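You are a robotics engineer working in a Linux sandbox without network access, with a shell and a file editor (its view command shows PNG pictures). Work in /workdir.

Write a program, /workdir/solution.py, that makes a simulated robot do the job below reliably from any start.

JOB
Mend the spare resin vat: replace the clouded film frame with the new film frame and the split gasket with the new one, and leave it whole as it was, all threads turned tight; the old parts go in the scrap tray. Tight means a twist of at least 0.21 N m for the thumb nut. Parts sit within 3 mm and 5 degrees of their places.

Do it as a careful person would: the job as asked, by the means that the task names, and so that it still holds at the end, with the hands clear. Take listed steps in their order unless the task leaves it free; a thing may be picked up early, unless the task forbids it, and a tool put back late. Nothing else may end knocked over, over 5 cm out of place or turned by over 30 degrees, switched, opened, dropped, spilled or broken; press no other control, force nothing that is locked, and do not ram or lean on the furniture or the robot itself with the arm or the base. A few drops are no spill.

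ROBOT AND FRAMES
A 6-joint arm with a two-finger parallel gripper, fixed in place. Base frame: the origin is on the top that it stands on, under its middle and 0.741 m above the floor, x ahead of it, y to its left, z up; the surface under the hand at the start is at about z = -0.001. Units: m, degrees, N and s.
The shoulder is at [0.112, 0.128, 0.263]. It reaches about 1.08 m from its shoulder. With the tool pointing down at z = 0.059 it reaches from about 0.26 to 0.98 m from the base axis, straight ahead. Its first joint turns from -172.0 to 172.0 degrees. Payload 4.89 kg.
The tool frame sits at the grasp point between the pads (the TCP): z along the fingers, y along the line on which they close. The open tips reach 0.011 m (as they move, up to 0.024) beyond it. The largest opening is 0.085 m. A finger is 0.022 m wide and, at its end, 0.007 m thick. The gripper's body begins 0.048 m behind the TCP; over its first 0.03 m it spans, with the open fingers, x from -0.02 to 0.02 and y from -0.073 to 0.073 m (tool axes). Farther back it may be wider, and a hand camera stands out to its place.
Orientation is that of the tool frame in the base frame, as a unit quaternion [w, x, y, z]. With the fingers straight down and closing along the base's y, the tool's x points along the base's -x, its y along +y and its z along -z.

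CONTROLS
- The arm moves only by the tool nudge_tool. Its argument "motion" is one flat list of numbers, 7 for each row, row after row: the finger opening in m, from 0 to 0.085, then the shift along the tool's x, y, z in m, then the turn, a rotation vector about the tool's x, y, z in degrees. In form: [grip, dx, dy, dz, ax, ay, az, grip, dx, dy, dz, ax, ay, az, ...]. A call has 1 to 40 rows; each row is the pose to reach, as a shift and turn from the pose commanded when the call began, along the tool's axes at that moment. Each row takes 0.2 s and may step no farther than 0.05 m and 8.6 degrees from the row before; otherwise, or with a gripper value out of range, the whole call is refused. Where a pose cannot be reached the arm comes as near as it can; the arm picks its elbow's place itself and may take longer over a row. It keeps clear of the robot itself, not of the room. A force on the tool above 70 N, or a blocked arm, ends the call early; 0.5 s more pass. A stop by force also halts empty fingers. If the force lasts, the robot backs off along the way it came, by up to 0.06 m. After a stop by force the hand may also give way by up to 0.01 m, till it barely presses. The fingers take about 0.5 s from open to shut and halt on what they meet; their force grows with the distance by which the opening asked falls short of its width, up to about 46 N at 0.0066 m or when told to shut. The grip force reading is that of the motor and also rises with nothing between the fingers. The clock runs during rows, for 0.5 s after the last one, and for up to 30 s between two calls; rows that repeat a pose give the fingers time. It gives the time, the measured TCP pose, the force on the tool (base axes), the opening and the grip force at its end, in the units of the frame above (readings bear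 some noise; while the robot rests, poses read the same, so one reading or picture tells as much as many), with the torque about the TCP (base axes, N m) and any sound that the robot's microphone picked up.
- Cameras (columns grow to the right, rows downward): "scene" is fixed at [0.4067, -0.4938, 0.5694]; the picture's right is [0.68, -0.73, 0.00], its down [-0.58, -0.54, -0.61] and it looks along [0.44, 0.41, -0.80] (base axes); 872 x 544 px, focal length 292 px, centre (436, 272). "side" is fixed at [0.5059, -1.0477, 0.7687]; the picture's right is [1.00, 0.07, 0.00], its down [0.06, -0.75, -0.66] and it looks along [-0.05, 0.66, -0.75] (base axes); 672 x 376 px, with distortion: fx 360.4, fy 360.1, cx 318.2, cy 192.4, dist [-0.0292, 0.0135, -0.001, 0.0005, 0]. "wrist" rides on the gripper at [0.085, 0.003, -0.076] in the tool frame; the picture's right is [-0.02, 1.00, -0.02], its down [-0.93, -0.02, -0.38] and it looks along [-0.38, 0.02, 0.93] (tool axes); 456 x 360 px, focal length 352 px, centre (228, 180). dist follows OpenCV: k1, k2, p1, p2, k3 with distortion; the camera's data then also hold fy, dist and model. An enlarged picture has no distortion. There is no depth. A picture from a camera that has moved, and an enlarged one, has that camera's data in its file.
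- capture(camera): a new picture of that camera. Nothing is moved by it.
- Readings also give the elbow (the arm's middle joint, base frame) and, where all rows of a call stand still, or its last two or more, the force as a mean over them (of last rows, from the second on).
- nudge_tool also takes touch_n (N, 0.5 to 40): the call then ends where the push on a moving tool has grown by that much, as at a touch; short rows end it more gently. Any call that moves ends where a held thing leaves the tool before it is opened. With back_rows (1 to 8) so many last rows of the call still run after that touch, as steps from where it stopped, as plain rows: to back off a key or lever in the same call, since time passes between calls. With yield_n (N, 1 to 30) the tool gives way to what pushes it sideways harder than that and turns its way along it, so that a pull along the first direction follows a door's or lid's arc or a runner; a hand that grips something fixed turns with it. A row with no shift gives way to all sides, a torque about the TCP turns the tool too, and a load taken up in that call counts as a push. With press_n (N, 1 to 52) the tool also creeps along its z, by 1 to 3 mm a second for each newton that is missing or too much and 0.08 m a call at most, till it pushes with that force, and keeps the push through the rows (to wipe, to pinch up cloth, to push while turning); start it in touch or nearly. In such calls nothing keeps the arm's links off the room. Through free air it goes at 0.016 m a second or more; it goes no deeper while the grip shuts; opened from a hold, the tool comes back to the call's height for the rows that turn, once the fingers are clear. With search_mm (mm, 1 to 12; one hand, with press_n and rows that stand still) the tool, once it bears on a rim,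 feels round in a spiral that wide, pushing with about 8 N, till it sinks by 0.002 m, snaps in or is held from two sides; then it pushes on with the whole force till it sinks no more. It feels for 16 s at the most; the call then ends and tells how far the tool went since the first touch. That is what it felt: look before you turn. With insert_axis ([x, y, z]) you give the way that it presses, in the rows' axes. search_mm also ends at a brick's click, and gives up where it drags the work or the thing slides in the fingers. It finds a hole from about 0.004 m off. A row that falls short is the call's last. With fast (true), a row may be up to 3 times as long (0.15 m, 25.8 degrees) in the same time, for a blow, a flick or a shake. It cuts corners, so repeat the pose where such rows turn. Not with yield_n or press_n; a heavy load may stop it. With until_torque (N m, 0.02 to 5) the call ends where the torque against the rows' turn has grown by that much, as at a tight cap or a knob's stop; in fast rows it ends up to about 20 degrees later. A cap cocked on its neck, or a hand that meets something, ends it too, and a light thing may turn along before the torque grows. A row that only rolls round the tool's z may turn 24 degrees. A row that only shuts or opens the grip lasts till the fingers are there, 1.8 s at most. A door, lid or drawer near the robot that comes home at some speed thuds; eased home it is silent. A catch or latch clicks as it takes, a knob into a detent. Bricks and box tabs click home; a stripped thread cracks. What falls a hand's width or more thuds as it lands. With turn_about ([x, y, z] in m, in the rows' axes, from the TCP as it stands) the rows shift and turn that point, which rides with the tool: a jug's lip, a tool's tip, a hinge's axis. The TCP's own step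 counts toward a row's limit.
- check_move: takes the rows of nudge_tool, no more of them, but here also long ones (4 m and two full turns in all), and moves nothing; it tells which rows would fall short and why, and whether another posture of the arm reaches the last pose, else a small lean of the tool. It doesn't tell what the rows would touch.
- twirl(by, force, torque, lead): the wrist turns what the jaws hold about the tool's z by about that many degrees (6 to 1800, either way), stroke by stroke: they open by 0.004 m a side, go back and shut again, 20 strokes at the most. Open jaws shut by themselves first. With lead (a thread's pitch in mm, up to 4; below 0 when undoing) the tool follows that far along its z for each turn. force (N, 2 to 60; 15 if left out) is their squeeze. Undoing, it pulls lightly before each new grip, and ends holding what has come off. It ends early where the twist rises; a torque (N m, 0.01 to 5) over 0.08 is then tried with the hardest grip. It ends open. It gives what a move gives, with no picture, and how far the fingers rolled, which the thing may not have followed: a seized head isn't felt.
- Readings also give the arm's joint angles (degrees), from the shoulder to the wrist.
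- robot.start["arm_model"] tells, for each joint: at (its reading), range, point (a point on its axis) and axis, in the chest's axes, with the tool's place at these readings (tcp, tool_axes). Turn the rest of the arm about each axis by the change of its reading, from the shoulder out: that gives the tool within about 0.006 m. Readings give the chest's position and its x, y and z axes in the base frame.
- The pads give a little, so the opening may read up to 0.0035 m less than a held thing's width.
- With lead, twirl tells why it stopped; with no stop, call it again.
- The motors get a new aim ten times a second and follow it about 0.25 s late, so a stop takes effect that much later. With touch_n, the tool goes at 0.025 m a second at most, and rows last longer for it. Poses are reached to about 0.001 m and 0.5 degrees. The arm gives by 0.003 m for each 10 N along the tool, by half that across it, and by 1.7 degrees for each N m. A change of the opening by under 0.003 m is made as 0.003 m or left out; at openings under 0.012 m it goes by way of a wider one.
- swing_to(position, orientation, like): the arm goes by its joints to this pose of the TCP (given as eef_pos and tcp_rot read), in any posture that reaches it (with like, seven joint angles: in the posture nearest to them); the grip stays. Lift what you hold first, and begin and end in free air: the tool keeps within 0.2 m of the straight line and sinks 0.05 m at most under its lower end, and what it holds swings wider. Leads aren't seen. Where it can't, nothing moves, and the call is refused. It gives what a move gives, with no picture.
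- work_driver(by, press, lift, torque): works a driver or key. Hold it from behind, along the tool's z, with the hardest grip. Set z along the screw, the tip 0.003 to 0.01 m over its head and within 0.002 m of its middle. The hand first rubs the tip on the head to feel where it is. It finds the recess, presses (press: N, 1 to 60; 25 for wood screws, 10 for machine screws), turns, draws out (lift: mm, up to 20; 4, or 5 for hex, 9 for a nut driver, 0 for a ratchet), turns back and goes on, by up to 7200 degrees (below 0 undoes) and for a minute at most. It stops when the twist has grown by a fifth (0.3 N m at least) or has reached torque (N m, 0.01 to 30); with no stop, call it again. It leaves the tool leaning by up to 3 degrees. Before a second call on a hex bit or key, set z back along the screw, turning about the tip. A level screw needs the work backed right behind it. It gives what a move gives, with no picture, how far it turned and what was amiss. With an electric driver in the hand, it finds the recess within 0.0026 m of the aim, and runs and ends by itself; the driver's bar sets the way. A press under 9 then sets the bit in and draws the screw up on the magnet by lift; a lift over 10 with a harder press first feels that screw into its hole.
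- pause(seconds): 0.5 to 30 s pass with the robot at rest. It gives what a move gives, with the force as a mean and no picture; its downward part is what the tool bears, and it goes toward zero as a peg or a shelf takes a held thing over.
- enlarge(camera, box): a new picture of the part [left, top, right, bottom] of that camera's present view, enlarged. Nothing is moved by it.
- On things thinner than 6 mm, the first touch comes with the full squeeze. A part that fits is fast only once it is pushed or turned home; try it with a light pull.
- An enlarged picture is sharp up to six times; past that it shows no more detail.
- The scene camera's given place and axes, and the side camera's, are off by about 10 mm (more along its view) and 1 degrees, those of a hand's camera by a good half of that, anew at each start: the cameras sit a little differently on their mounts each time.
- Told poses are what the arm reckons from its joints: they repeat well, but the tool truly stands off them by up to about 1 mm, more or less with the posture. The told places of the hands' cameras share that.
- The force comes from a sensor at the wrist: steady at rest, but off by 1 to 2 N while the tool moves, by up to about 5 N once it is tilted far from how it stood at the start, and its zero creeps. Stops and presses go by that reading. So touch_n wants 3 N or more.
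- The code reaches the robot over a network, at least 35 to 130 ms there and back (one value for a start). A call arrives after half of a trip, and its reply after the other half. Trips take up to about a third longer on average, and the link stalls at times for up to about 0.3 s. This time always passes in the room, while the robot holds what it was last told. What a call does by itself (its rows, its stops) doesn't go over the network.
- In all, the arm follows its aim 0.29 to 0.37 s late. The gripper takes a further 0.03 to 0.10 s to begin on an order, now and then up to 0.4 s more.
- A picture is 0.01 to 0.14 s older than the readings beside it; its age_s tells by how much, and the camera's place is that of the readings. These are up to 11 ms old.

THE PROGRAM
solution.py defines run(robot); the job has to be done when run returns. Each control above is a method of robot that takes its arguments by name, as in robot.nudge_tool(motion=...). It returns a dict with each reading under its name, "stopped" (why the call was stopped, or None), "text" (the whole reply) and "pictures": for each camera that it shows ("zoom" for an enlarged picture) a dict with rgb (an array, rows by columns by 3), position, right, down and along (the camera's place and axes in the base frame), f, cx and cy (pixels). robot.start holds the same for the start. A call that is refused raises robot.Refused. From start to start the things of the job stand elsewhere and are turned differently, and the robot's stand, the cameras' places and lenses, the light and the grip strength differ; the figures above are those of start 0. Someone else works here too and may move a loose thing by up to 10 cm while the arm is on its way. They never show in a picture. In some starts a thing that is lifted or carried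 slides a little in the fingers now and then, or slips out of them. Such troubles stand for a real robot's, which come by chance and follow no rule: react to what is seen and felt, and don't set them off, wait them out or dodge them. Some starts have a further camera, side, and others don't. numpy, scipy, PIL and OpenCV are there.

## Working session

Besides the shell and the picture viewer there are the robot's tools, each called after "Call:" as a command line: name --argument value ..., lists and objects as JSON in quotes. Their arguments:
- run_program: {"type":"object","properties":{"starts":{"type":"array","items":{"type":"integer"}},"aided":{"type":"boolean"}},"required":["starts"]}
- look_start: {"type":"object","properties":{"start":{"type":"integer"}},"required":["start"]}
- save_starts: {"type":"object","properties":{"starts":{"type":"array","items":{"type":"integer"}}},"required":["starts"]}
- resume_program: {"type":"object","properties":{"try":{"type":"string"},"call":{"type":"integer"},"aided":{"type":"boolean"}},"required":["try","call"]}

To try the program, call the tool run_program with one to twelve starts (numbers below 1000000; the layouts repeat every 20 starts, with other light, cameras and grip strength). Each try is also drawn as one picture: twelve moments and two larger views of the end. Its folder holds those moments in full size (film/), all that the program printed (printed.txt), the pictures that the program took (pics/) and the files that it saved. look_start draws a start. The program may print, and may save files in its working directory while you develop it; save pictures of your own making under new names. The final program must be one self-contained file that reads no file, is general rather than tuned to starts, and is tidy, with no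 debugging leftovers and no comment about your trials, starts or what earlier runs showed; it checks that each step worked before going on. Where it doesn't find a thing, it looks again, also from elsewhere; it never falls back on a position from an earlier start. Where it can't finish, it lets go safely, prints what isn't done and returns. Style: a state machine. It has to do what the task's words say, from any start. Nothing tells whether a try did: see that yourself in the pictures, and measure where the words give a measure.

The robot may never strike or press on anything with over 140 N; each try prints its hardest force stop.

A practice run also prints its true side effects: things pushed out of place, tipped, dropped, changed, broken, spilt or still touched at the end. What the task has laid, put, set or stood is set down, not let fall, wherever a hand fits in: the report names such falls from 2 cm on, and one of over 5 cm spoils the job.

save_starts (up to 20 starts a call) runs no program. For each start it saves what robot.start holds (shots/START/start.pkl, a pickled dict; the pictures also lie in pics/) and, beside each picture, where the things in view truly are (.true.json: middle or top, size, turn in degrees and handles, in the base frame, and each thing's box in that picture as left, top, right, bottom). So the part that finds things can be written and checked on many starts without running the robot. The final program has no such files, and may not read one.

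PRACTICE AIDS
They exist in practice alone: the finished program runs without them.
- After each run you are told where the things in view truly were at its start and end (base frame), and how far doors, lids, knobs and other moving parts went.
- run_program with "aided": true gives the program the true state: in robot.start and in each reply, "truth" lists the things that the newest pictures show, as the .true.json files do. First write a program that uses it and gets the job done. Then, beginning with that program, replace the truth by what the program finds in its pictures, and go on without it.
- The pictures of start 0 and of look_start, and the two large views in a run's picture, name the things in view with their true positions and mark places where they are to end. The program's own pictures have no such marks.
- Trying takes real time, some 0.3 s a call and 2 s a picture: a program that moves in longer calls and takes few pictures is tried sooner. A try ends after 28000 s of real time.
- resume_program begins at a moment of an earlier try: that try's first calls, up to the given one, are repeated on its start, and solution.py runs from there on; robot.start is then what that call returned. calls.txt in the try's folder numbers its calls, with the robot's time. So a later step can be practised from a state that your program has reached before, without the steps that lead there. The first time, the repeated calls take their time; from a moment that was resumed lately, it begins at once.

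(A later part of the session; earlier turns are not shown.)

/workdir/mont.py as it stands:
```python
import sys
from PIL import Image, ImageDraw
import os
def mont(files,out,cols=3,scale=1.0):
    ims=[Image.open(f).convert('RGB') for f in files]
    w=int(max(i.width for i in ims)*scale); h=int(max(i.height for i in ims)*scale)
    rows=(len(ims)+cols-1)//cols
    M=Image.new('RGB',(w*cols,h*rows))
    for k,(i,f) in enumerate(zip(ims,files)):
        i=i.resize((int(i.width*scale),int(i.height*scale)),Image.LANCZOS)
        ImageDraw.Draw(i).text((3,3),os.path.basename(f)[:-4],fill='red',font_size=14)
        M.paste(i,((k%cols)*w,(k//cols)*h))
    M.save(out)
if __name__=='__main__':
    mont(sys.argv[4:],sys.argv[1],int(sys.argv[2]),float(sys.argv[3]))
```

View /workdir/tmp/m.png

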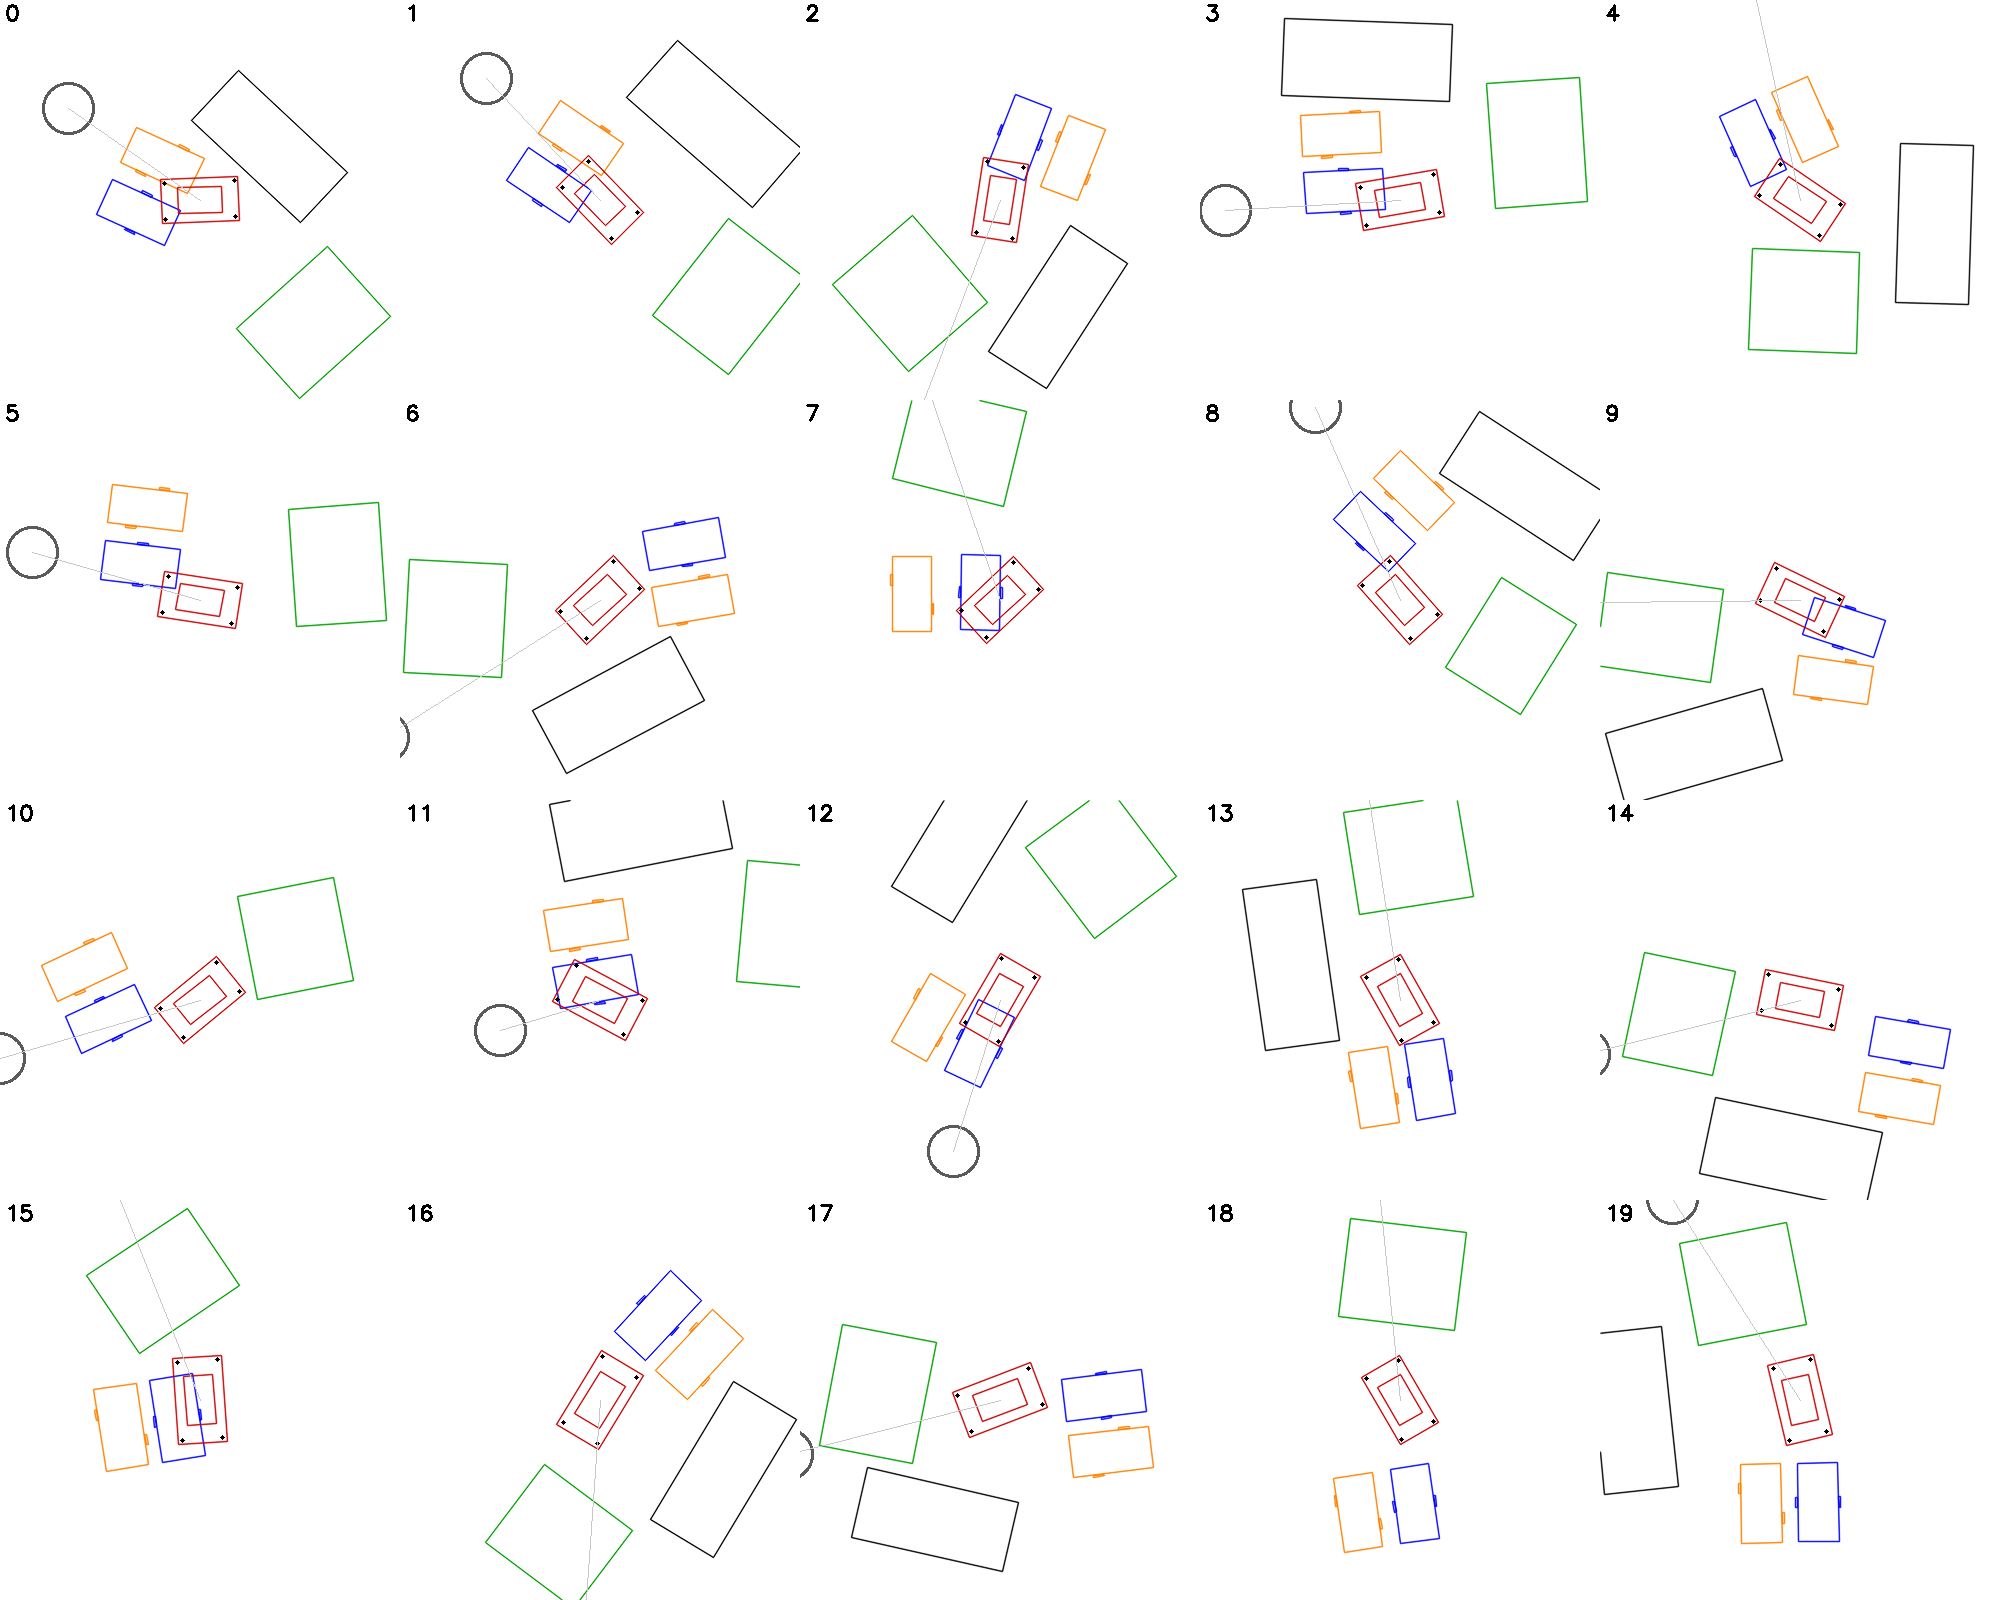

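```bash
mkdir -p /workdir/src && cd /workdir
cat > src/a_geometry.py <<'EOF'
"""Mend the spare resin vat: swap its film frame and gasket and close it up again.

The job is a state machine (class Job). It moves through Arm and sees through View, spot and
fit. Poses are 4 x 4 matrices in the base frame; lengths are in metres and angles in degrees.
"""
import itertools
from dataclasses import dataclass, field

import cv2
import numpy as np
from scipy import ndimage
from scipy.spatial import cKDTree
from scipy.spatial.transform import Rotation

UP = np.array([0.0, 0.0, 1.0])


class Setback(Exception):
    """A step did not work, and may be tried again."""


class Impasse(Exception):
    """The job cannot go on."""


# ---------------------------------------------------------------------------- geometry

def pose(place=(0, 0, 0), turn=(0, 0, 0)):
    """The pose with this origin and this rotation vector."""
    result = np.eye(4)
    result[:3, :3] = Rotation.from_rotvec(turn, degrees=True).as_matrix()
    result[:3, 3] = place
    return result


def level(place, yaw):
    return pose(place, (0, 0, yaw))


def raised(frame, height):
    return pose(UP * height) @ frame


def apply(frame, points):
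    return np.asarray(points) @ frame[:3, :3].T + frame[:3, 3]


def turn_of(frame):
    return Rotation.from_matrix(frame[:3, :3]).as_rotvec(degrees=True)


def yaw_of(frame):
    return np.degrees(np.arctan2(frame[1, 0], frame[0, 0]))


def tilt_of(frame):
    return np.degrees(np.arccos(np.clip(frame[2, 2], -1, 1)))


def wrap(angle, period=360):
    return (angle + period / 2) % period - period / 2


def unit(vector):
    return vector / np.linalg.norm(vector, axis=-1, keepdims=True)


def apart(one, other):
    """The level distance between two poses."""
    return np.linalg.norm(one[:2, 3] - other[:2, 3])


inverse = np.linalg.inv
HAND_DOWN = pose(turn=(180, 0, 0))
EOF
cat > src/b_arm.py <<'EOF'


# ---------------------------------------------------------------------------- arm

SHOULDER = np.array([0.06, 0.0, 0.263])
UPPER_ARM, FOREARM, WRIST_OFFSET, WRIST_LINK, HAND_LENGTH = 0.425, 0.392, 0.134, 0.1, 0.242
ROLL_LIMIT = 168
WIDE_OPEN = 0.085
FINGERTIP = 0.0245
HAND_BALLS = np.array([  # x, y, z in the tool frame, and radius
    (0, 0.03, -0.035, 0.022), (0, -0.03, -0.035, 0.022), (0, 0.04, -0.07, 0.03),
    (0, -0.04, -0.07, 0.03), (0, 0, -0.11, 0.045), (0, 0, -0.17, 0.045),
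    (0.095, 0, -0.095, 0.035), (-0.055, 0, -0.13, 0.03), (0, 0, 0.005, 0.012)])


class Posture:
    """How the arm stands, elbow up, when the tool is at a pose."""

    def __init__(self, tool):
        self.tool = tool
        along = tool[:3, 2]
        self.wrist = tool[:3, 3] - HAND_LENGTH * along
        x, y, _ = self.wrist - SHOULDER
        swing = np.arctan2(y, x) - np.arcsin(min(1, WRIST_OFFSET / np.hypot(x, y)))
        self.left = np.array([-np.sin(swing), np.cos(swing), 0])
        back = unit(np.cross(self.left, along))
        self.knuckle = self.wrist + WRIST_LINK * back
        self.forearm_end = self.knuckle - WRIST_OFFSET * self.left
        self.stretch = np.linalg.norm(self.forearm_end - SHOULDER)
        self.swing = np.degrees(swing)
        self.roll = np.degrees(np.arctan2(np.cross(back, tool[:3, 0]) @ along, back @ tool[:3, 0]))

    @property
    def possible(self):
        ahead = np.cross(self.left, UP) @ (self.forearm_end - SHOULDER)
        return 0.125 < self.stretch < 0.808 and ahead > 0.09 and abs(self.roll) < ROLL_LIMIT + 3

    def clearance(self, obstacles):
        """The least gap between hand, wrist or forearm and a tree of obstacle points."""
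        line = unit(self.forearm_end - SHOULDER)
        out = (UPPER_ARM ** 2 - FOREARM ** 2 + self.stretch ** 2) / (2 * self.stretch)
        rise = np.sqrt(max(0, UPPER_ARM ** 2 - out ** 2))
        elbow = SHOULDER + out * line + rise * np.cross(line, self.left)
        links = np.vstack([np.linspace(elbow, self.forearm_end, 9),
                           np.linspace(self.forearm_end, self.knuckle, 4), self.wrist])
        centres = np.vstack([apply(self.tool, HAND_BALLS[:, :3]), links])
        radii = np.append(HAND_BALLS[:, 3], np.full(len(links), 0.06))
        return np.min(obstacles.query(centres)[0] - radii)


def line(start, goal, step=0.04, turn_step=8):
    """Poses on the straight way from start to goal."""
    shift, turn = goal[:3, 3] - start[:3, 3], turn_of(inverse(start) @ goal)
    count = int(max(np.linalg.norm(shift) / step, np.linalg.norm(turn) / turn_step)) + 1
    return [pose(shift * t) @ start @ pose(turn=turn * t) for t in np.arange(1, count + 1) / count]


def arc(start, goal, step=0.04, turn_step=7.5):
    """Poses on a way round the robot's axis on which the wrist's roll stays in its range."""
    first, last = Posture(start), Posture(goal)
    change = goal @ inverse(start)
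    rough = (last.swing - last.roll) - (first.swing - first.roll)
    twist = np.degrees(np.arctan2(change[1, 0] - change[0, 1], change[0, 0] + change[1, 1]))
    twist = rough + wrap(twist - rough)
    lean = turn_of(level((0, 0, 0), -twist) @ change)
    ends = [frame[:3, 3] - SHOULDER for frame in (start, goal)]
    a, b = [np.array([np.hypot(x, y), np.arctan2(y, x), z]) for x, y, z in ends]
    length = np.linalg.norm((b - a) * (1, max(a[0], b[0]), 1))
    count = int(max(length / step, np.hypot(twist, np.linalg.norm(lean)) / turn_step)) + 1
    way = []
    for t in np.arange(1, count + 1) / count:
        radius, bearing, z = a + t * (b - a)
        frame = level((0, 0, 0), t * twist) @ pose(turn=t * lean) @ start
        frame[:3, 3] = SHOULDER + (radius * np.cos(bearing), radius * np.sin(bearing), z)
        way.append(frame)
    return way


class Arm:
    """Moves the tool through poses of the base frame and keeps the latest reading."""

    def __init__(self, robot):
        self.robot = robot
        self.reading = robot.start
        self.aim = self.pose
        self.opening = min(WIDE_OPEN, robot.start["width"])

    @property
    def pose(self):
        w, x, y, z = self.reading["tcp_rot"]
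        return pose(self.reading["eef_pos"], Rotation.from_quat([x, y, z, w]).as_rotvec(degrees=True))

    @property
    def width(self):
        return self.reading["width"]

    @property
    def roll(self):
        return self.reading["joint angles"][-1]

    def rows(self, poses):
        rows, before = [], np.zeros(3)
        for frame in poses:
            step = inverse(self.aim) @ frame
            turn = turn_of(step)
            if np.linalg.norm(turn - before) > 180:
                turn -= 360 * unit(turn)
            rows += [self.opening, *step[:3, 3], *turn]
            before = turn
        return [float(value) for value in rows]

    def can_follow(self, poses):
        return not self.robot.check_move(motion=self.rows(poses)).get("would fall short")

    def follow(self, poses, **options):
        """Go through the poses. Returns why the arm stopped early, or None."""
        for first in range(0, len(poses), 22):
            part = poses[first:first + 22]
            self.reading = self.robot.nudge_tool(motion=self.rows(part), **options)
            miss = inverse(part[-1]) @ self.pose
            if self.reading["stopped"] or "press_n" in options:
                self.aim = self.pose
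                return self.reading["stopped"]
            trust = 0.3 if np.linalg.norm(self.reading["contact_force"]) < 2 else 0
            self.aim = part[-1] @ pose(trust * miss[:3, 3], trust * turn_of(miss))
        return None

    def go(self, goal, step=0.04, **options):
        return self.follow(line(self.aim, goal, step), **options)

    def grip(self, opening):
        self.opening = opening
        self.follow([self.aim])
        return self.width

    def force(self):
        """The mean force on the tool at rest."""
        self.reading = self.robot.pause(seconds=0.5)
        return np.array(self.reading.get("mean force", self.reading["contact_force"]))
EOF
cat > tmp/collect.py <<'EOF'
def run(robot):
    arm=Arm(robot); T={}
    for t in robot.start['truth']:
        if 'centre' in t or t['name'] not in T: T[t['name']]=t
    w=robot.start['pictures']['wrist']; cam=np.eye(4); cam[:3]=np.array([w['right'],w['down'],w['along'],w['position']]).T; mount=inverse(arm.pose)@cam
    def rolled(p,j6):
        f=pose(p)@HAND_DOWN; return f@pose(turn=(0,0,j6-Posture(f).roll))
    def aimed(target,f,dist):
        f=f.copy(); f[:3,3]=target-f[:3,:3]@apply(mount,(0,-0.1*dist,dist)); return f
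    c=np.array(T['dust cover']['centre']); arm.opening=0.085
    arm.go(raised(arm.aim,0.42-arm.aim[2,3]))
    d=(c-SHOULDER)*[1,1,0]; p=SHOULDER*[1,1,0]+unit(d)*np.clip(np.linalg.norm(d),0.45,0.7)+UP*0.45
    arm.follow(arc(arm.aim,rolled(p,-165)))
    for j in range(-165,166,30):
        arm.follow(line(arm.aim,rolled(p,j),turn_step=7.9)); robot.capture(camera='wrist')
    robot.capture(camera='scene'); robot.capture(camera='side')
    out=[]
    for j,lean in ((135,0),(90,28),(45,0),(-45,0),(-90,28),(-135,0)):
        g=aimed(c,rolled(c,j)@pose(turn=(0,lean,0)),0.24); P=Posture(g)
        ok=P.possible and arm.can_follow(arc(arm.aim,g,0.1,30)); out.append((bool(P.possible),ok))
        if ok:
            arm.follow(arc(arm.aim,g)+[g]); robot.capture(camera='wrist')
            out.append(round(float(arm.roll-P.roll),1))
    for n in ('new film frame','new gasket'):
        t=T[n]; c=np.array(t['centre'])
        cands=[aimed(c,level(c,t['yaw']+k)@HAND_DOWN@pose(turn=(0,l,0)),0.28) for l in (0,15,-10,28) for k in (90,270,0,180)]
        for i,g in enumerate(cands):
            if Posture(g).possible and arm.can_follow(arc(arm.aim,g,0.1,30)):
                arm.follow(arc(arm.aim,g)+[g]); robot.capture(camera='wrist'); out.append(i); break
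    open('log.txt','w').write(str(out)+'\n')
EOF
cat src/a_geometry.py src/b_arm.py tmp/collect.py > solution.py
```

```text
(no output)
```

Call:
run_program --starts '[2,7,9,11,15,36]' --aided true

```text
start 2: the program ran to its end; ended at 47 s after 53 calls; force stops 0; side effects: none; picture: runs/023_start2/film.png
truly, at the start (base frame, m): vat carrier middle [0.287, 0.6, 0.025], turned -99.0 degrees; new film frame middle [0.339, 0.765, 0.004], turned -111.0 degrees; new gasket middle [0.479, 0.71, 0.004], turned -111.0 degrees; vat body middle [0.287, 0.6, 0.027], turned -99.0 degrees; dust cover middle [0.287, 0.599, 0.051], turned -99.0 degrees; thumb nut middle [0.301, 0.686, 0.054], turned -99.0 degrees; thumb nut middle [0.273, 0.512, 0.052], turned 57.0 degrees; clouded film frame middle [0.287, 0.6, 0.016], turned -99.0 degrees; split gasket middle [0.287, 0.6, 0.019], turned -99.0 degrees; scrap tray top [0.051, 0.353, -0.002], turned -139.0 degrees; leaflet middle [0.44, 0.318, 0.118], turned -123.0 degrees; scrap tray middle [0.051, 0.353, 0.01], turned -139.0 degrees
truly, at the end (base frame, m): vat carrier middle [0.287, 0.6, 0.025], turned -99.0 degrees; new film frame middle [0.339, 0.765, 0.004], turned -111.0 degrees; new gasket middle [0.479, 0.71, 0.004], turned -111.0 degrees; vat body middle [0.287, 0.6, 0.027], turned -99.0 degrees; dust cover middle [0.287, 0.599, 0.051], turned -99.0 degrees; thumb nut middle [0.301, 0.686, 0.054], turned -99.0 degrees; thumb nut middle [0.273, 0.512, 0.052], turned 57.0 degrees; clouded film frame middle [0.287, 0.6, 0.016], turned -99.0 degrees; split gasket middle [0.287, 0.6, 0.019], turned -99.0 degrees; scrap tray top [0.051, 0.353, -0.002], turned -139.0 degrees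; leaflet middle [0.44, 0.318, 0.118], turned -123.0 degrees

start 7: the program ran to its end; ended at 37 s after 44 calls; force stops 0; side effects: none; picture: runs/023_start7/film.png
truly, at the start (base frame, m): vat carrier middle [0.344, -0.841, 0.034], turned 43.0 degrees; new film frame middle [0.293, -0.821, 0.009], turned 89.0 degrees; new gasket middle [0.113, -0.826, 0.008], turned 90.0 degrees; vat body middle [0.344, -0.84, 0.038], turned 43.0 degrees; dust cover middle [0.343, -0.84, 0.061], turned 43.0 degrees; thumb nut middle [0.279, -0.9, 0.061], turned -114.0 degrees; thumb nut middle [0.405, -0.781, 0.065], turned 47.0 degrees; clouded film frame middle [0.346, -0.841, 0.028], turned 43.0 degrees; split gasket middle [0.345, -0.841, 0.03], turned 43.0 degrees; scrap tray top [0.237, -0.434, 0.002], turned -104.0 degrees; scrap tray middle [0.237, -0.434, 0.014], turned -104.0 degrees
truly, at the end (base frame, m): vat carrier middle [0.344, -0.841, 0.034], turned 43.0 degrees; new film frame middle [0.293, -0.821, 0.009], turned 89.0 degrees; new gasket middle [0.113, -0.826, 0.008], turned 90.0 degrees; vat body middle [0.344, -0.84, 0.038], turned 43.0 degrees; dust cover middle [0.343, -0.84, 0.061], turned 43.0 degrees; thumb nut middle [0.279, -0.9, 0.061], turned -114.0 degrees; thumb nut middle [0.405, -0.781, 0.065], turned 47.0 degrees; clouded film frame middle [0.346, -0.841, 0.028], turned 43.0 degrees; split gasket middle [0.345, -0.841, 0.03], turned 43.0 degrees; scrap tray top [0.237, -0.434, 0.002], turned -104.0 degrees; leaflet middle [-0.104, -0.616, 0.141], turned 86.0 degrees; scrap tray middle [0.237, -0.434, 0.014], turned -104.0 degrees

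start 9: the program ran to its end; ended at 46 s after 52 calls; force stops 0; side effects: none; picture: runs/023_start9/film.png
truly, at the start (base frame, m): vat carrier middle [0.768, 0.007, 0.023], turned 154.0 degrees; new film frame middle [0.884, -0.065, 0.003], turned 162.0 degrees; new gasket middle [0.856, -0.204, 0.003], turned 172.0 degrees; vat body middle [0.768, 0.007, 0.025], turned 154.0 degrees; dust cover middle [0.767, 0.007, 0.048], turned 154.0 degrees; thumb nut middle [0.845, -0.031, 0.05], turned -60.0 degrees; thumb nut middle [0.689, 0.045, 0.05], turned 75.0 degrees; clouded film frame middle [0.768, 0.007, 0.014], turned 154.0 degrees; split gasket middle [0.768, 0.007, 0.017], turned 154.0 degrees; scrap tray top [0.397, -0.065, -0.004], turned -98.0 degrees; scrap tray middle [0.397, -0.065, 0.007], turned -98.0 degrees; leaflet middle [0.489, -0.38, 0.128], turned -164.0 degrees
truly, at the end (base frame, m): vat carrier middle [0.768, 0.007, 0.023], turned 154.0 degrees; new film frame middle [0.884, -0.065, 0.003], turned 162.0 degrees; new gasket middle [0.856, -0.204, 0.003], turned 172.0 degrees; vat body middle [0.768, 0.007, 0.025], turned 154.0 degrees; dust cover middle [0.767, 0.007, 0.048], turned 154.0 degrees; thumb nut middle [0.845, -0.031, 0.05], turned -60.0 degrees; thumb nut middle [0.689, 0.045, 0.05], turned 75.0 degrees; clouded film frame middle [0.768, 0.007, 0.014], turned 154.0 degrees; split gasket middle [0.768, 0.007, 0.017], turned 154.0 degrees; scrap tray top [0.397, -0.065, -0.004], turned -98.0 degrees; leaflet middle [0.489, -0.38, 0.128], turned -164.0 degrees

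start 11: the program ran to its end; ended at 49 s after 51 calls; force stops 0; side effects: none; picture: runs/023_start11/film.png
truly, at the start (base frame, m): vat carrier middle [0.324, 0.08, 0.039], turned -28.0 degrees; new film frame middle [0.312, 0.129, 0.01], turned 10.0 degrees; new gasket middle [0.287, 0.276, 0.01], turned 9.0 degrees; vat body middle [0.324, 0.08, 0.043], turned -27.0 degrees; dust cover middle [0.325, 0.081, 0.067], turned -28.0 degrees; thumb nut middle [0.242, 0.125, 0.066], turned 35.0 degrees; thumb nut middle [0.404, 0.039, 0.072], turned -28.0 degrees; clouded film frame middle [0.324, 0.079, 0.031], turned -27.0 degrees; split gasket middle [0.324, 0.079, 0.034], turned -27.0 degrees; scrap tray top [0.817, 0.278, 0.003], turned -5.0 degrees; scrap tray middle [0.817, 0.278, 0.014], turned -5.0 degrees; leaflet middle [0.43, 0.535, 0.141], turned 10.0 degrees
truly, at the end (base frame, m): vat carrier middle [0.324, 0.08, 0.039], turned -28.0 degrees; new film frame middle [0.312, 0.129, 0.01], turned 10.0 degrees; new gasket middle [0.287, 0.276, 0.01], turned 9.0 degrees; vat body middle [0.324, 0.08, 0.043], turned -27.0 degrees; dust cover middle [0.325, 0.081, 0.067], turned -28.0 degrees; thumb nut middle [0.242, 0.125, 0.066], turned 35.0 degrees; thumb nut middle [0.404, 0.039, 0.072], turned -28.0 degrees; clouded film frame middle [0.324, 0.079, 0.031], turned -27.0 degrees; split gasket middle [0.324, 0.079, 0.034], turned -27.0 degrees; scrap tray top [0.817, 0.278, 0.003], turned -5.0 degrees; leaflet middle [0.43, 0.535, 0.141], turned 10.0 degrees

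start 15: the program ran to its end; ended at 41 s after 52 calls; force stops 0; side effects: none; picture: runs/023_start15/film.png
truly, at the start (base frame, m): vat carrier middle [0.359, -0.758, 0.037], turned 94.0 degrees; new film frame middle [0.3, -0.806, 0.008], turned 99.0 degrees; new gasket middle [0.152, -0.83, 0.008], turned 99.0 degrees; vat body middle [0.359, -0.759, 0.041], turned 94.0 degrees; dust cover middle [0.359, -0.757, 0.066], turned 94.0 degrees; thumb nut middle [0.366, -0.851, 0.076], turned 24.0 degrees; thumb nut middle [0.353, -0.661, 0.06], turned -178.0 degrees; clouded film frame middle [0.359, -0.76, 0.028], turned 94.0 degrees; split gasket middle [0.359, -0.759, 0.031], turned 94.0 degrees; scrap tray top [0.262, -0.444, 0.001], turned -56.0 degrees; scrap tray middle [0.262, -0.444, 0.012], turned -56.0 degrees
truly, at the end (base frame, m): vat carrier middle [0.359, -0.758, 0.037], turned 94.0 degrees; new film frame middle [0.3, -0.806, 0.008], turned 99.0 degrees; new gasket middle [0.152, -0.83, 0.008], turned 99.0 degrees; vat body middle [0.359, -0.759, 0.041], turned 94.0 degrees; dust cover middle [0.359, -0.757, 0.066], turned 94.0 degrees; thumb nut middle [0.366, -0.851, 0.076], turned 24.0 degrees; thumb nut middle [0.353, -0.661, 0.06], turned -178.0 degrees; clouded film frame middle [0.359, -0.76, 0.028], turned 94.0 degrees; split gasket middle [0.359, -0.759, 0.031], turned 94.0 degrees; scrap tray top [0.262, -0.444, 0.001], turned -56.0 degrees; leaflet middle [-0.077, -0.565, 0.128], turned 97.0 degrees

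start 36: the program ran to its end; ended at 48 s after 54 calls; force stops 0; side effects: none; picture: runs/023_start36/film.png
truly, at the start (base frame, m): vat carrier middle [0.11, 0.731, 0.031], turned -121.0 degrees; new film frame middle [0.262, 0.953, 0.01], turned -133.0 degrees; new gasket middle [0.372, 0.851, 0.01], turned -133.0 degrees; vat body middle [0.11, 0.731, 0.034], turned -121.0 degrees; dust cover middle [0.11, 0.731, 0.059], turned -121.0 degrees; thumb nut middle [0.16, 0.812, 0.062], turned -142.0 degrees; thumb nut middle [0.061, 0.649, 0.061], turned -121.0 degrees; clouded film frame middle [0.11, 0.731, 0.021], turned -121.0 degrees; split gasket middle [0.11, 0.731, 0.024], turned -121.0 degrees; scrap tray top [0.002, 0.372, 0.003], turned -127.0 degrees; scrap tray middle [0.002, 0.372, 0.014], turned -127.0 degrees
truly, at the end (base frame, m): vat carrier middle [0.11, 0.731, 0.031], turned -121.0 degrees; new film frame middle [0.262, 0.953, 0.01], turned -133.0 degrees; new gasket middle [0.372, 0.851, 0.01], turned -133.0 degrees; vat body middle [0.11, 0.731, 0.034], turned -121.0 degrees; dust cover middle [0.11, 0.731, 0.059], turned -121.0 degrees; thumb nut middle [0.16, 0.812, 0.062], turned -142.0 degrees; thumb nut middle [0.061, 0.649, 0.061], turned -121.0 degrees; clouded film frame middle [0.11, 0.731, 0.021], turned -121.0 degrees; split gasket middle [0.11, 0.731, 0.024], turned -121.0 degrees; scrap tray top [0.002, 0.372, 0.003], turned -127.0 degrees; leaflet middle [0.435, 0.549, 0.133], turned -121.0 degrees
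```

```bash
cd /workdir; cat runs/023_*/log.txt; python3 mont.py tmp/m.png 6 0.66 $(ls runs/023_start9/pics/*wrist.png | tail -n +2); cat $(ls runs/023_start9/pics/*wrist.json | tail -1)
```

```text
[(True, True), 0.1, (True, False), (True, True), -0.1, (True, True), -0.4, (True, True), -0.2, (True, True), -0.1, 0, 0]
[(True, True), 0.1, (True, True), -0.3, (True, True), 0.2, (True, True), 0.0, (True, True), -0.4, (True, True), 0.0, 0, 0]
[(True, True), -0.3, (True, True), 0.1, (True, True), -0.2, (True, True), -0.0, (True, True), -0.1, (True, True), 0.0, 0, 0]
[(True, True), 0.1, (True, True), -0.1, (True, True), 0.2, (True, True), -0.0, (True, True), -0.1, (True, True), 0.1, 7, 7]
[(True, True), 0.0, (True, True), 0.3, (False, np.False_), (True, False), (False, np.False_), (True, False), 1, 0]
[(True, True), 0.2, (True, True), -0.1, (True, True), 0.2, (True, True), -0.3, (True, True), 0.3, (True, True), 0.1, 0, 0]
{"position": [0.8533, -0.2834, 0.2733], "right": [-0.9937, 0.1093, 0.0232], "down": [0.11, 0.9202, 0.3757], "along": [0.0197, 0.3759, -0.9265], "f": 334.3, "cx": 228.0, "cy": 180.0, "age_s": 0.045}
```

View /workdir/tmp/m.png

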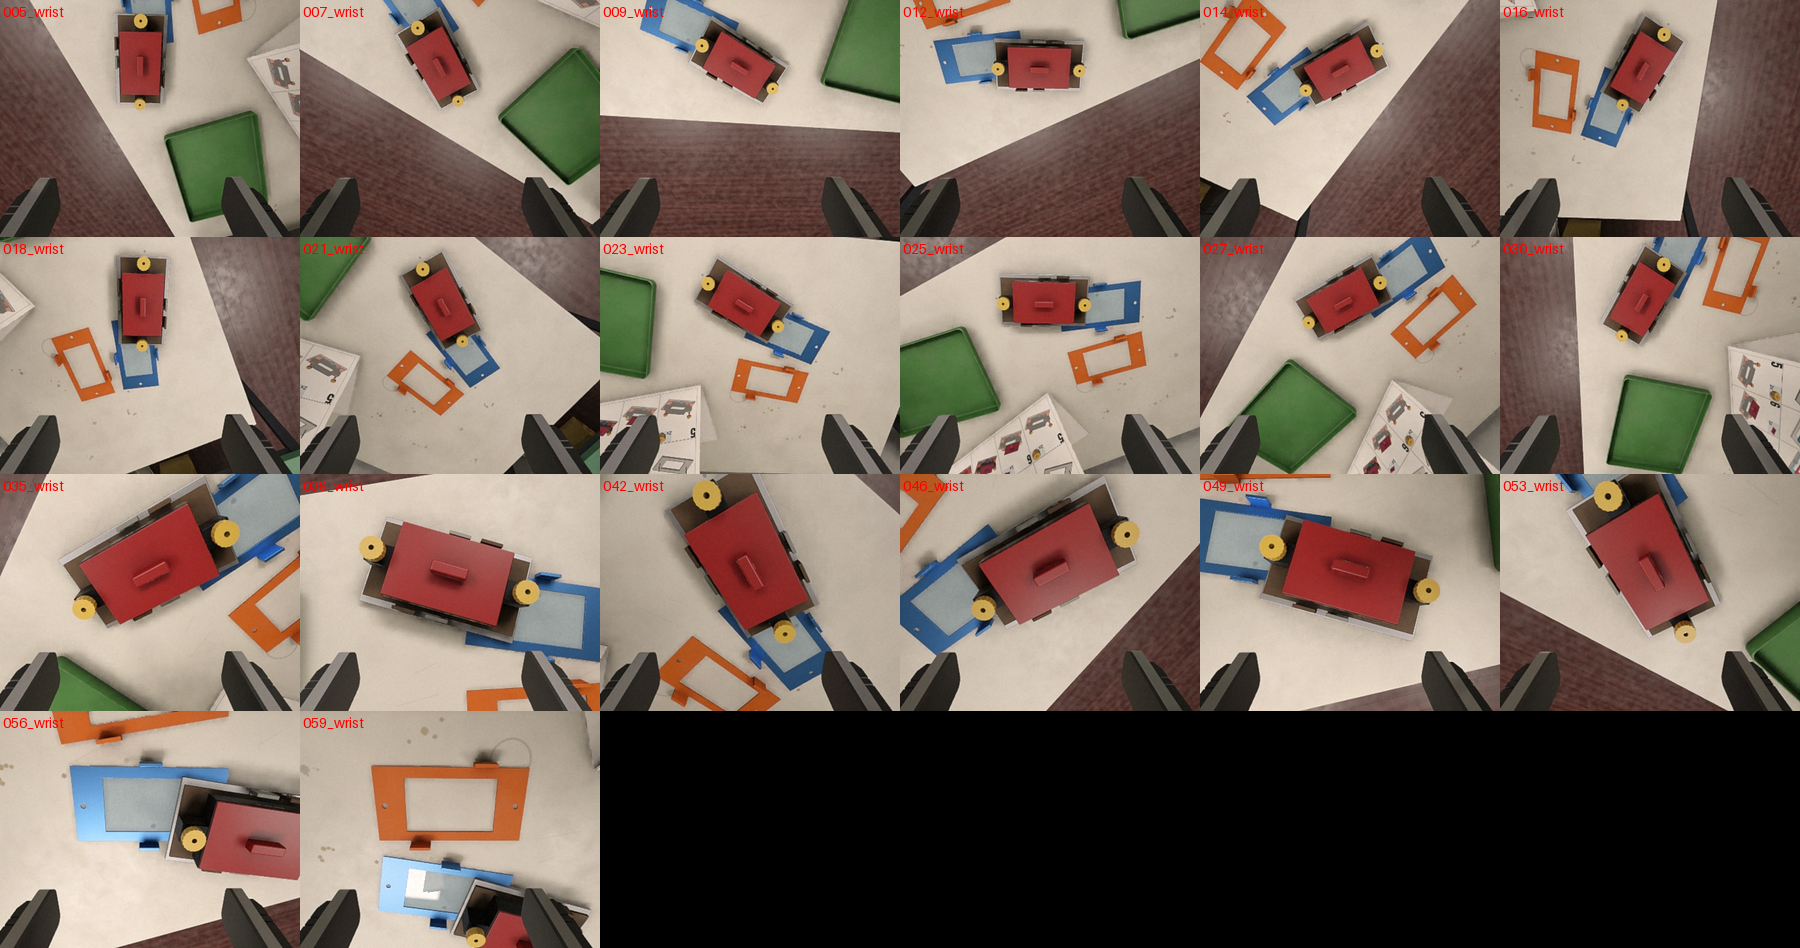

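```bash
cd /workdir && cat > src/c_vision.py <<'EOF'


# ---------------------------------------------------------------------------- shapes

@dataclass
class Solid:
    """An upright box, or a disc if it has one half size only, with an optional window."""
    half: tuple
    heights: tuple
    centre: tuple = (0, 0)
    window: tuple = ()

    def depth(self, xy):
        """How far points lie inside the outline; negative outside."""
        xy = xy - np.array(self.centre)

        def inside(half):
            if len(half) == 1:
                return half[0] - np.linalg.norm(xy, axis=-1)
            return np.min(np.array(half) - np.abs(xy), axis=-1)
        return np.minimum(inside(self.half), -inside(self.window)) if self.window else inside(self.half)

    def outline(self):
        """Rows of x, y and the outward normal along the outline."""
        rows = []
        for half, sign in ((self.half, 1), (self.window, -1)):
            if len(half) == 1:
                for angle in np.radians(np.arange(0, 360, 12 if half[0] > 0.006 else 45)):
                    normal = np.array([np.cos(angle), np.sin(angle)])
                    rows.append((*(normal * half[0] + self.centre), *(sign * normal)))
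            elif half:
                for normal in np.array([(1, 0), (-1, 0), (0, 1), (0, -1)]):
                    along = normal[::-1] * half
                    count = min(24, int(np.linalg.norm(along) / 0.002))
                    for t in (2 * np.arange(count) + 1 - count) / (count + 0.5):
                        rows.append((*(normal * half + t * along + self.centre), *(sign * normal)))
        return np.array(rows)


@dataclass
class Shape:
    """A thing at its nominal size, with its origin in the middle of its underside."""
    colour: str
    solids: list

    def __post_init__(self):
        rows = np.vstack([np.insert(solid.outline(), 2, z, axis=1)
                          for solid in self.solids for z in solid.heights])
        self.points = rows[:, :3]
        self.normals = np.insert(rows[:, 3:], 2, 0, axis=1)
        self.half = np.abs(self.points[:, :2]).max(axis=0)
        self.face = self.solids[0].heights[1]
        self.round = len(self.solids[0].half) == 1

    def depth(self, xy):
        return np.max([solid.depth(xy) for solid in self.solids], axis=0)

    def silhouette(self, eye):
        """Which edge points have only background beside them, seen from a point."""
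        beside = self.points + 0.00005 * self.normals
        slope = (eye - beside)[:, :2] / (eye - beside)[:, 2:]
        seen = np.ones(len(beside), bool)
        for solid in self.solids:
            rise = np.linspace(*solid.heights, 7)[:, None, None] - beside[:, 2:]
            seen &= np.all(solid.depth(beside[:, :2] + rise * slope) < 0, axis=0)
        return seen


PLATE_HALF, WINDOW_HALF, PLATE_THICKNESS = (0.1015, 0.0525), (0.0605, 0.0365), 0.0027
TAB_Y, TAB_HEIGHT, GASKET_TAB_X = 0.056, 0.021, 0.039
STUD_X, STUD_TOP, CARRIER_TOP, BODY_HEIGHT, WALL_Y = 0.089, 0.061, 0.01, 0.033, 0.0415
FEET = np.array([(x, y, 0) for x in (0.095, -0.095) for y in (0.049, -0.049)])


def plate(colour, tab_x):
    tabs = [Solid((0.014, 0.0025), (0, TAB_HEIGHT), (side * tab_x, side * TAB_Y)) for side in (1, -1)]
    return Shape(colour, [Solid(PLATE_HALF, (0, PLATE_THICKNESS), window=WINDOW_HALF)] + tabs)


NEW_FRAME, OLD_FRAME = plate("blue", 0), plate("grey", 0)
NEW_GASKET, OLD_GASKET = plate("red", GASKET_TAB_X), plate("dark", GASKET_TAB_X)
COVER = Shape("red", [Solid((0.069, 0.045), (0.006, 0.009)), Solid((0.019, 0.007), (0.009, 0.026))])
NUT = Shape("yellow", [Solid((0.0125,), (0.006, 0.018))])
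BODY = Shape("dark", [Solid((0.069, 0.045), (0, BODY_HEIGHT), window=WINDOW_HALF)]
             + [Solid((0.0163, 0.0125), (0, BODY_HEIGHT), (side * 0.0852, 0)) for side in (1, -1)])
CARRIER = Shape("grey", [Solid((0.1055, 0.0605), (0.004, CARRIER_TOP), window=WINDOW_HALF)]
                + [Solid((0.003,), (CARRIER_TOP, STUD_TOP), (side * STUD_X, 0)) for side in (1, -1)])
TRAY = Shape("green", [Solid((0.128, 0.157), (0, 0.028))])


# ---------------------------------------------------------------------------- vision

CONTRAST = {"red": (1, -1, 0), "yellow": (0.3, 0.7, -1), "blue": (-1, 0, 1),
            "green": (-0.5, 1, -0.5), "dark": (-0.5, -0.3, -0.2), "grey": (-0.33, -0.34, -0.33)}


class View:
    """A picture, balanced so that the table top is white, with the pose of its camera."""

    def __init__(self, picture):
        self.lens = np.array([[picture["f"], 0, picture["cx"] - 0.5],
                              [0, picture.get("fy", picture["f"]), picture["cy"] - 0.5], [0, 0, 1]])
        self.frame = np.eye(4)
        self.frame[:3] = np.array([picture[key] for key in ("right", "down", "along", "position")]).T
        rgb = np.asarray(picture["rgb"], np.float32)
        if picture.get("dist") is not None:
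            rgb = cv2.undistort(rgb, self.lens, np.asarray(picture["dist"], float))
        paleness = rgb.min(axis=2)
        pale = paleness >= 0.8 * np.percentile(paleness, 93)
        self.rgb = rgb / np.maximum(np.median(rgb[pale], axis=0), 1)
        self.valid = np.ones(paleness.shape, np.float32)

    def project(self, points, frame=None):
        rays = apply(inverse(self.frame if frame is None else frame), points) @ self.lens.T
        return np.where(rays[..., 2:] > 0.01, rays[..., :2] / np.maximum(rays[..., 2:], 0.01), -1e4)

    def hide(self, points, mask=None):
        """Blank the part of a mask, by default the valid area, that these points span."""
        hull = cv2.convexHull(np.round(self.project(points)).astype(np.int32))
        cv2.fillConvexPoly(self.valid if mask is None else mask, hull, 0)

    def contrast(self, colour):
        return self.rgb @ np.array(CONTRAST[colour], np.float32)

    def mask(self, colour):
        r, g, b = np.moveaxis(cv2.GaussianBlur(self.rgb, (0, 0), 0.7), 2, 0)
        high, low = np.maximum(r, np.maximum(g, b)), np.minimum(r, np.minimum(g, b))
        return self.valid * {
            "red": lambda: (r - g > 0.22) & (r > 1.35 * g),
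            "yellow": lambda: (g - b > 0.25) & (g > 1.5 * b) & (r > 0.95 * g) & (r < 1.5 * g),
            "blue": lambda: (b - r > 0.17) & (b > 1.25 * r) & (b > g),
            "green": lambda: (g > 1.2 * r) & (g > 1.3 * b) & (g - low > 0.08),
            "dark": lambda: (low < 0.45) & (high - low < 0.45),
            "table": lambda: (low > 0.5) & (high < 1.2 * low)}[colour]()


def sample(image, pixels):
    pixels = pixels.astype(np.float32)
    return cv2.remap(image, pixels[..., 0], pixels[..., 1], cv2.INTER_LINEAR)


def grid(centre, radius, cell):
    """A level square of points round a centre; rows run along y and columns along x."""
    steps = cell * np.arange(-int(radius / cell), int(radius / cell) + 1)
    return np.stack(np.meshgrid(steps, steps, [0.0]), axis=-1)[:, :, 0] + centre


def edge_field(image, knee):
    """Two layers that hold the direction of each edge, whichever side is the brighter."""
    dy, dx = np.gradient(cv2.GaussianBlur(image, (0, 0), 0.7))
    power = dx * dx + dy * dy + knee ** 2
    return [(dx * dx - dy * dy) / power, 2 * dx * dy / power]


def spot(shape, scale, view, centre, radius, others=()):
    """Likely level poses of a shape at the centre's height: (score, pose), the best first."""
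    cell = 0.002 if shape.round or shape.colour == "grey" else 0.004
    places = grid(centre, radius + scale * shape.half.max(), cell)
    pixels = view.project(places + UP * scale * shape.face)
    valid = view.valid.copy()
    for points in others:
        view.hide(points, valid)
    valid = sample(valid, pixels)
    if shape.colour == "grey":
        valid = cv2.erode(valid, np.ones((7, 7)))
        layers = edge_field(sample(view.contrast("grey"), pixels), 0.02)
    else:
        layers = [sample(view.mask(shape.colour), pixels)]
    patch = grid(np.zeros(3), scale * np.linalg.norm(shape.half) + 0.025, cell)
    yaws = [0] if shape.round else np.arange(0, 180, 2 if shape.colour == "grey" else 4)
    best, best_yaw = np.zeros(valid.shape, np.float32), np.zeros(valid.shape)
    for yaw in yaws:
        depth = shape.depth(apply(level((0, 0, 0), -yaw), patch)[..., :2] / scale)
        inside = np.clip(0.5 + depth / cell, 0, 1)
        if shape.colour == "grey":
            kernels = edge_field(inside, 0.15)
            kernels = np.array(kernels) / np.hypot(*kernels).sum()
        else:
            border = (depth < -0.004) & (depth > -0.02)
            kernels = [inside / inside.sum() - border / border.sum()]
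        score = sum(cv2.filter2D(layer * valid, -1, kernel.astype(np.float32), borderType=0)
                    for layer, kernel in zip(layers, kernels))
        best_yaw[score > best] = yaw
        best = np.maximum(best, score)
    peaks = (best > 0.15) & (best == ndimage.maximum_filter(best, int(2 * shape.half.min() / cell)))
    found = [(best[at], level(places[at], best_yaw[at])) for at in zip(*np.nonzero(peaks))]
    return sorted(found, key=lambda candidate: -candidate[0])[:4]


def match_edges(shape, scale, frame, view, camera, reach):
    """Pair silhouette points with the best edge within reach pixels across the outline."""
    seen = shape.silhouette(apply(inverse(frame), camera[:3, 3]) / scale)
    points, normals = shape.points[seen], shape.normals[seen]

    def pixel(offset):
        return view.project(apply(frame, scale * (points + 0.001 * offset)), camera)
    at = pixel(0)
    along = unit(pixel(np.cross(UP, normals)) - at + 1e-9)
    across = along[:, ::-1] * (-1, 1)
    steps = np.arange(-reach - 1.5, reach + 1.6, 0.5)
    track = at[:, None] + steps[:, None] * across[:, None]
    image = view.contrast(shape.colour)
    profile = np.mean([sample(image, track + k * along[:, None]) for k in (-2, -1, 0, 1, 2)], axis=0)
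    fall = profile[:, :-4] + profile[:, 1:-3] - profile[:, 3:-1] - profile[:, 4:]
    steps = steps[2:-2]
    if shape.colour == "grey":
        fall = np.abs(fall)
    before, middle, after = fall[:, :-2], fall[:, 1:-1], fall[:, 2:]
    merit = middle * (middle >= before) * (middle >= after) / (1 + (steps[1:-1] / reach) ** 2)
    pick = np.arange(len(at)), merit.argmax(axis=1)
    bend = np.maximum(2 * middle[pick] - before[pick] - after[pick], 1e-6)
    offset = steps[1:-1][pick[1]] + 0.25 * (after[pick] - before[pick]) / bend
    good = (merit[pick] > 0.07) & (sample(view.valid, track).min(axis=1) > 0.99)
    return points[good], (at + offset[:, None] * across)[good], across[good], len(at)


def fit(shape, scale, frame, views, free=(), reaches=(10, 6, 3, 2)):
    """Pull a shape's outline onto the edges in the views.

    Its level place and yaw always move; free may add "height", "tilt", "scale", and "mount" for
    the error in the cameras' pose. Returns the pose, the scale, that error, and the share of the
    outline which lies on edges.
    """
    tilt, mount = 5 * ("tilt" in free), "mount" in free
    spread = np.array([0.02, 0.02, 0.01 * ("height" in free), tilt, tilt, 10 * (not shape.round),
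                       0.05 * ("scale" in free)] + [0.006 * mount] * 3 + [0.8 * mount] * 3)

    def unpack(state):
        change = state * spread
        return (pose(change[:3]) @ frame @ pose(turn=change[3:6]), scale + change[6],
                pose(change[7:10], change[10:]))

    def misses(state):
        place, size, error = unpack(state)
        return np.concatenate([
            np.sum((view.project(apply(place, size * points), view.frame @ error) - edges) * across, 1)
            for view, (points, edges, across, _) in zip(views, matches)])

    state, active = np.zeros(len(spread)), np.eye(len(spread))[spread > 0]
    for reach in reaches:
        place, size, error = unpack(state)
        matches = [match_edges(shape, size, place, view, view.frame @ error, reach) for view in views]
        for tolerance in (reach, reach / 2, reach / 4, reach / 4):
            miss = misses(state)
            slope = np.array([(misses(state + 1e-4 * axis) - miss) / 1e-4 for axis in active])
            weighted = slope / (1 + (miss / tolerance) ** 2)
            state -= active.T @ np.linalg.solve(weighted @ slope.T + np.eye(len(active)),
                                                weighted @ miss + active @ state)
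    support = np.sum(np.abs(misses(state)) < 1.2) / max(1, sum(match[3] for match in matches))
    return (*unpack(state), support)
EOF
cat > dev.py <<'EOF'
import json,glob,os,sys,pickle,time
exec(''.join(open(f).read() for f in sorted(glob.glob('/workdir/src/*.py'))))
from PIL import Image
np.set_printoptions(suppress=True,precision=4,linewidth=200)
def load(f):
    p=json.load(open(f[:-4]+'.json')); p['rgb']=np.array(Image.open(f).convert('RGB')); v=View(p); v.file=f; v.raw=p['rgb']; return v
def layout(n):
    T={}
    for d in glob.glob('/workdir/shots/*'):
        if int(d.split('/')[-1])%20!=n%20: continue
        for f in glob.glob(d+'/pics/*.true.json'):
            for t in json.load(open(f))['things']:
                if 'centre' in t or t['name'] not in T: T[t['name']]=t
                if t['name']=='thumb nut': T.setdefault('nuts',set()).add(tuple(t['centre']))
    return T
def draw(v,items,k=3,crop=True):
    im=cv2.resize(v.raw,None,fx=k,fy=k,interpolation=cv2.INTER_CUBIC); allp=[]
    for shape,s,fr in items:
        seen=shape.silhouette(apply(inverse(fr),v.frame[:3,3])/s)
        for p in v.project(apply(fr,s*shape.points[seen])):
            q=(p+.5)*k-.5; cv2.circle(im,tuple(int(round(x)) for x in q),1,(0,255,0),-1); allp.append(q)
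    if crop and allp:
        a=np.maximum(np.min(allp,0)-20,0).astype(int); b=(np.max(allp,0)+20).astype(int); im=im[a[1]:b[1],a[0]:b[0]]
    return im
def sheet(ims,cols,out='/workdir/tmp/m.png'):
    w=max(i.shape[1] for i in ims); h=max(i.shape[0] for i in ims); M=np.zeros((h*((len(ims)+cols-1)//cols),w*cols,3),np.uint8)
    for k,i in enumerate(ims): M[k//cols*h:k//cols*h+i.shape[0],k%cols*w:k%cols*w+i.shape[1]]=i if i.ndim==3 else i[...,None]
    Image.fromarray(M).save(out)
EOF
cat > tmp/t1.py <<'EOF'
from dev import *
for d in sorted(glob.glob('shots/*'),key=lambda d:int(d[6:])):
    T=layout(int(d[6:])); out=[]; t0=time.time()
    for cam in('scene','side'):
        v=load(f'{d}/pics/000_{cam}.png')
        c=spot(COVER,1.02,v,np.array([0.1,0,0.04]),1.0)
        out+=[cam]+[f"{s:.2f}/{np.linalg.norm(f[:2,3]-T['dust cover']['centre'][:2])*1000:.0f}" for s,f in c[:2]]
    print(d[6:],*out,end=' || ')
print(time.time()-t0)
EOF
PYTHONPATH=. python3 tmp/t1.py
```

```text
Traceback (most recent call last):
  File "/workdir/tmp/t1.py", line 1, in <module>
    from dev import *
  File "/workdir/dev.py", line 2, in <module>
    exec(''.join(open(f).read() for f in sorted(glob.glob('/workdir/src/*.py'))))
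    ~~~~^^^^^^^^^^^^^^^^^^^^^^^^^^^^^^^^^^^^^^^^^^^^^^^^^^^^^^^^^^^^^^^^^^^^^^^^^
  File "<string>", line 9, in <module>
ModuleNotFoundError: No module named 'cv2'
```

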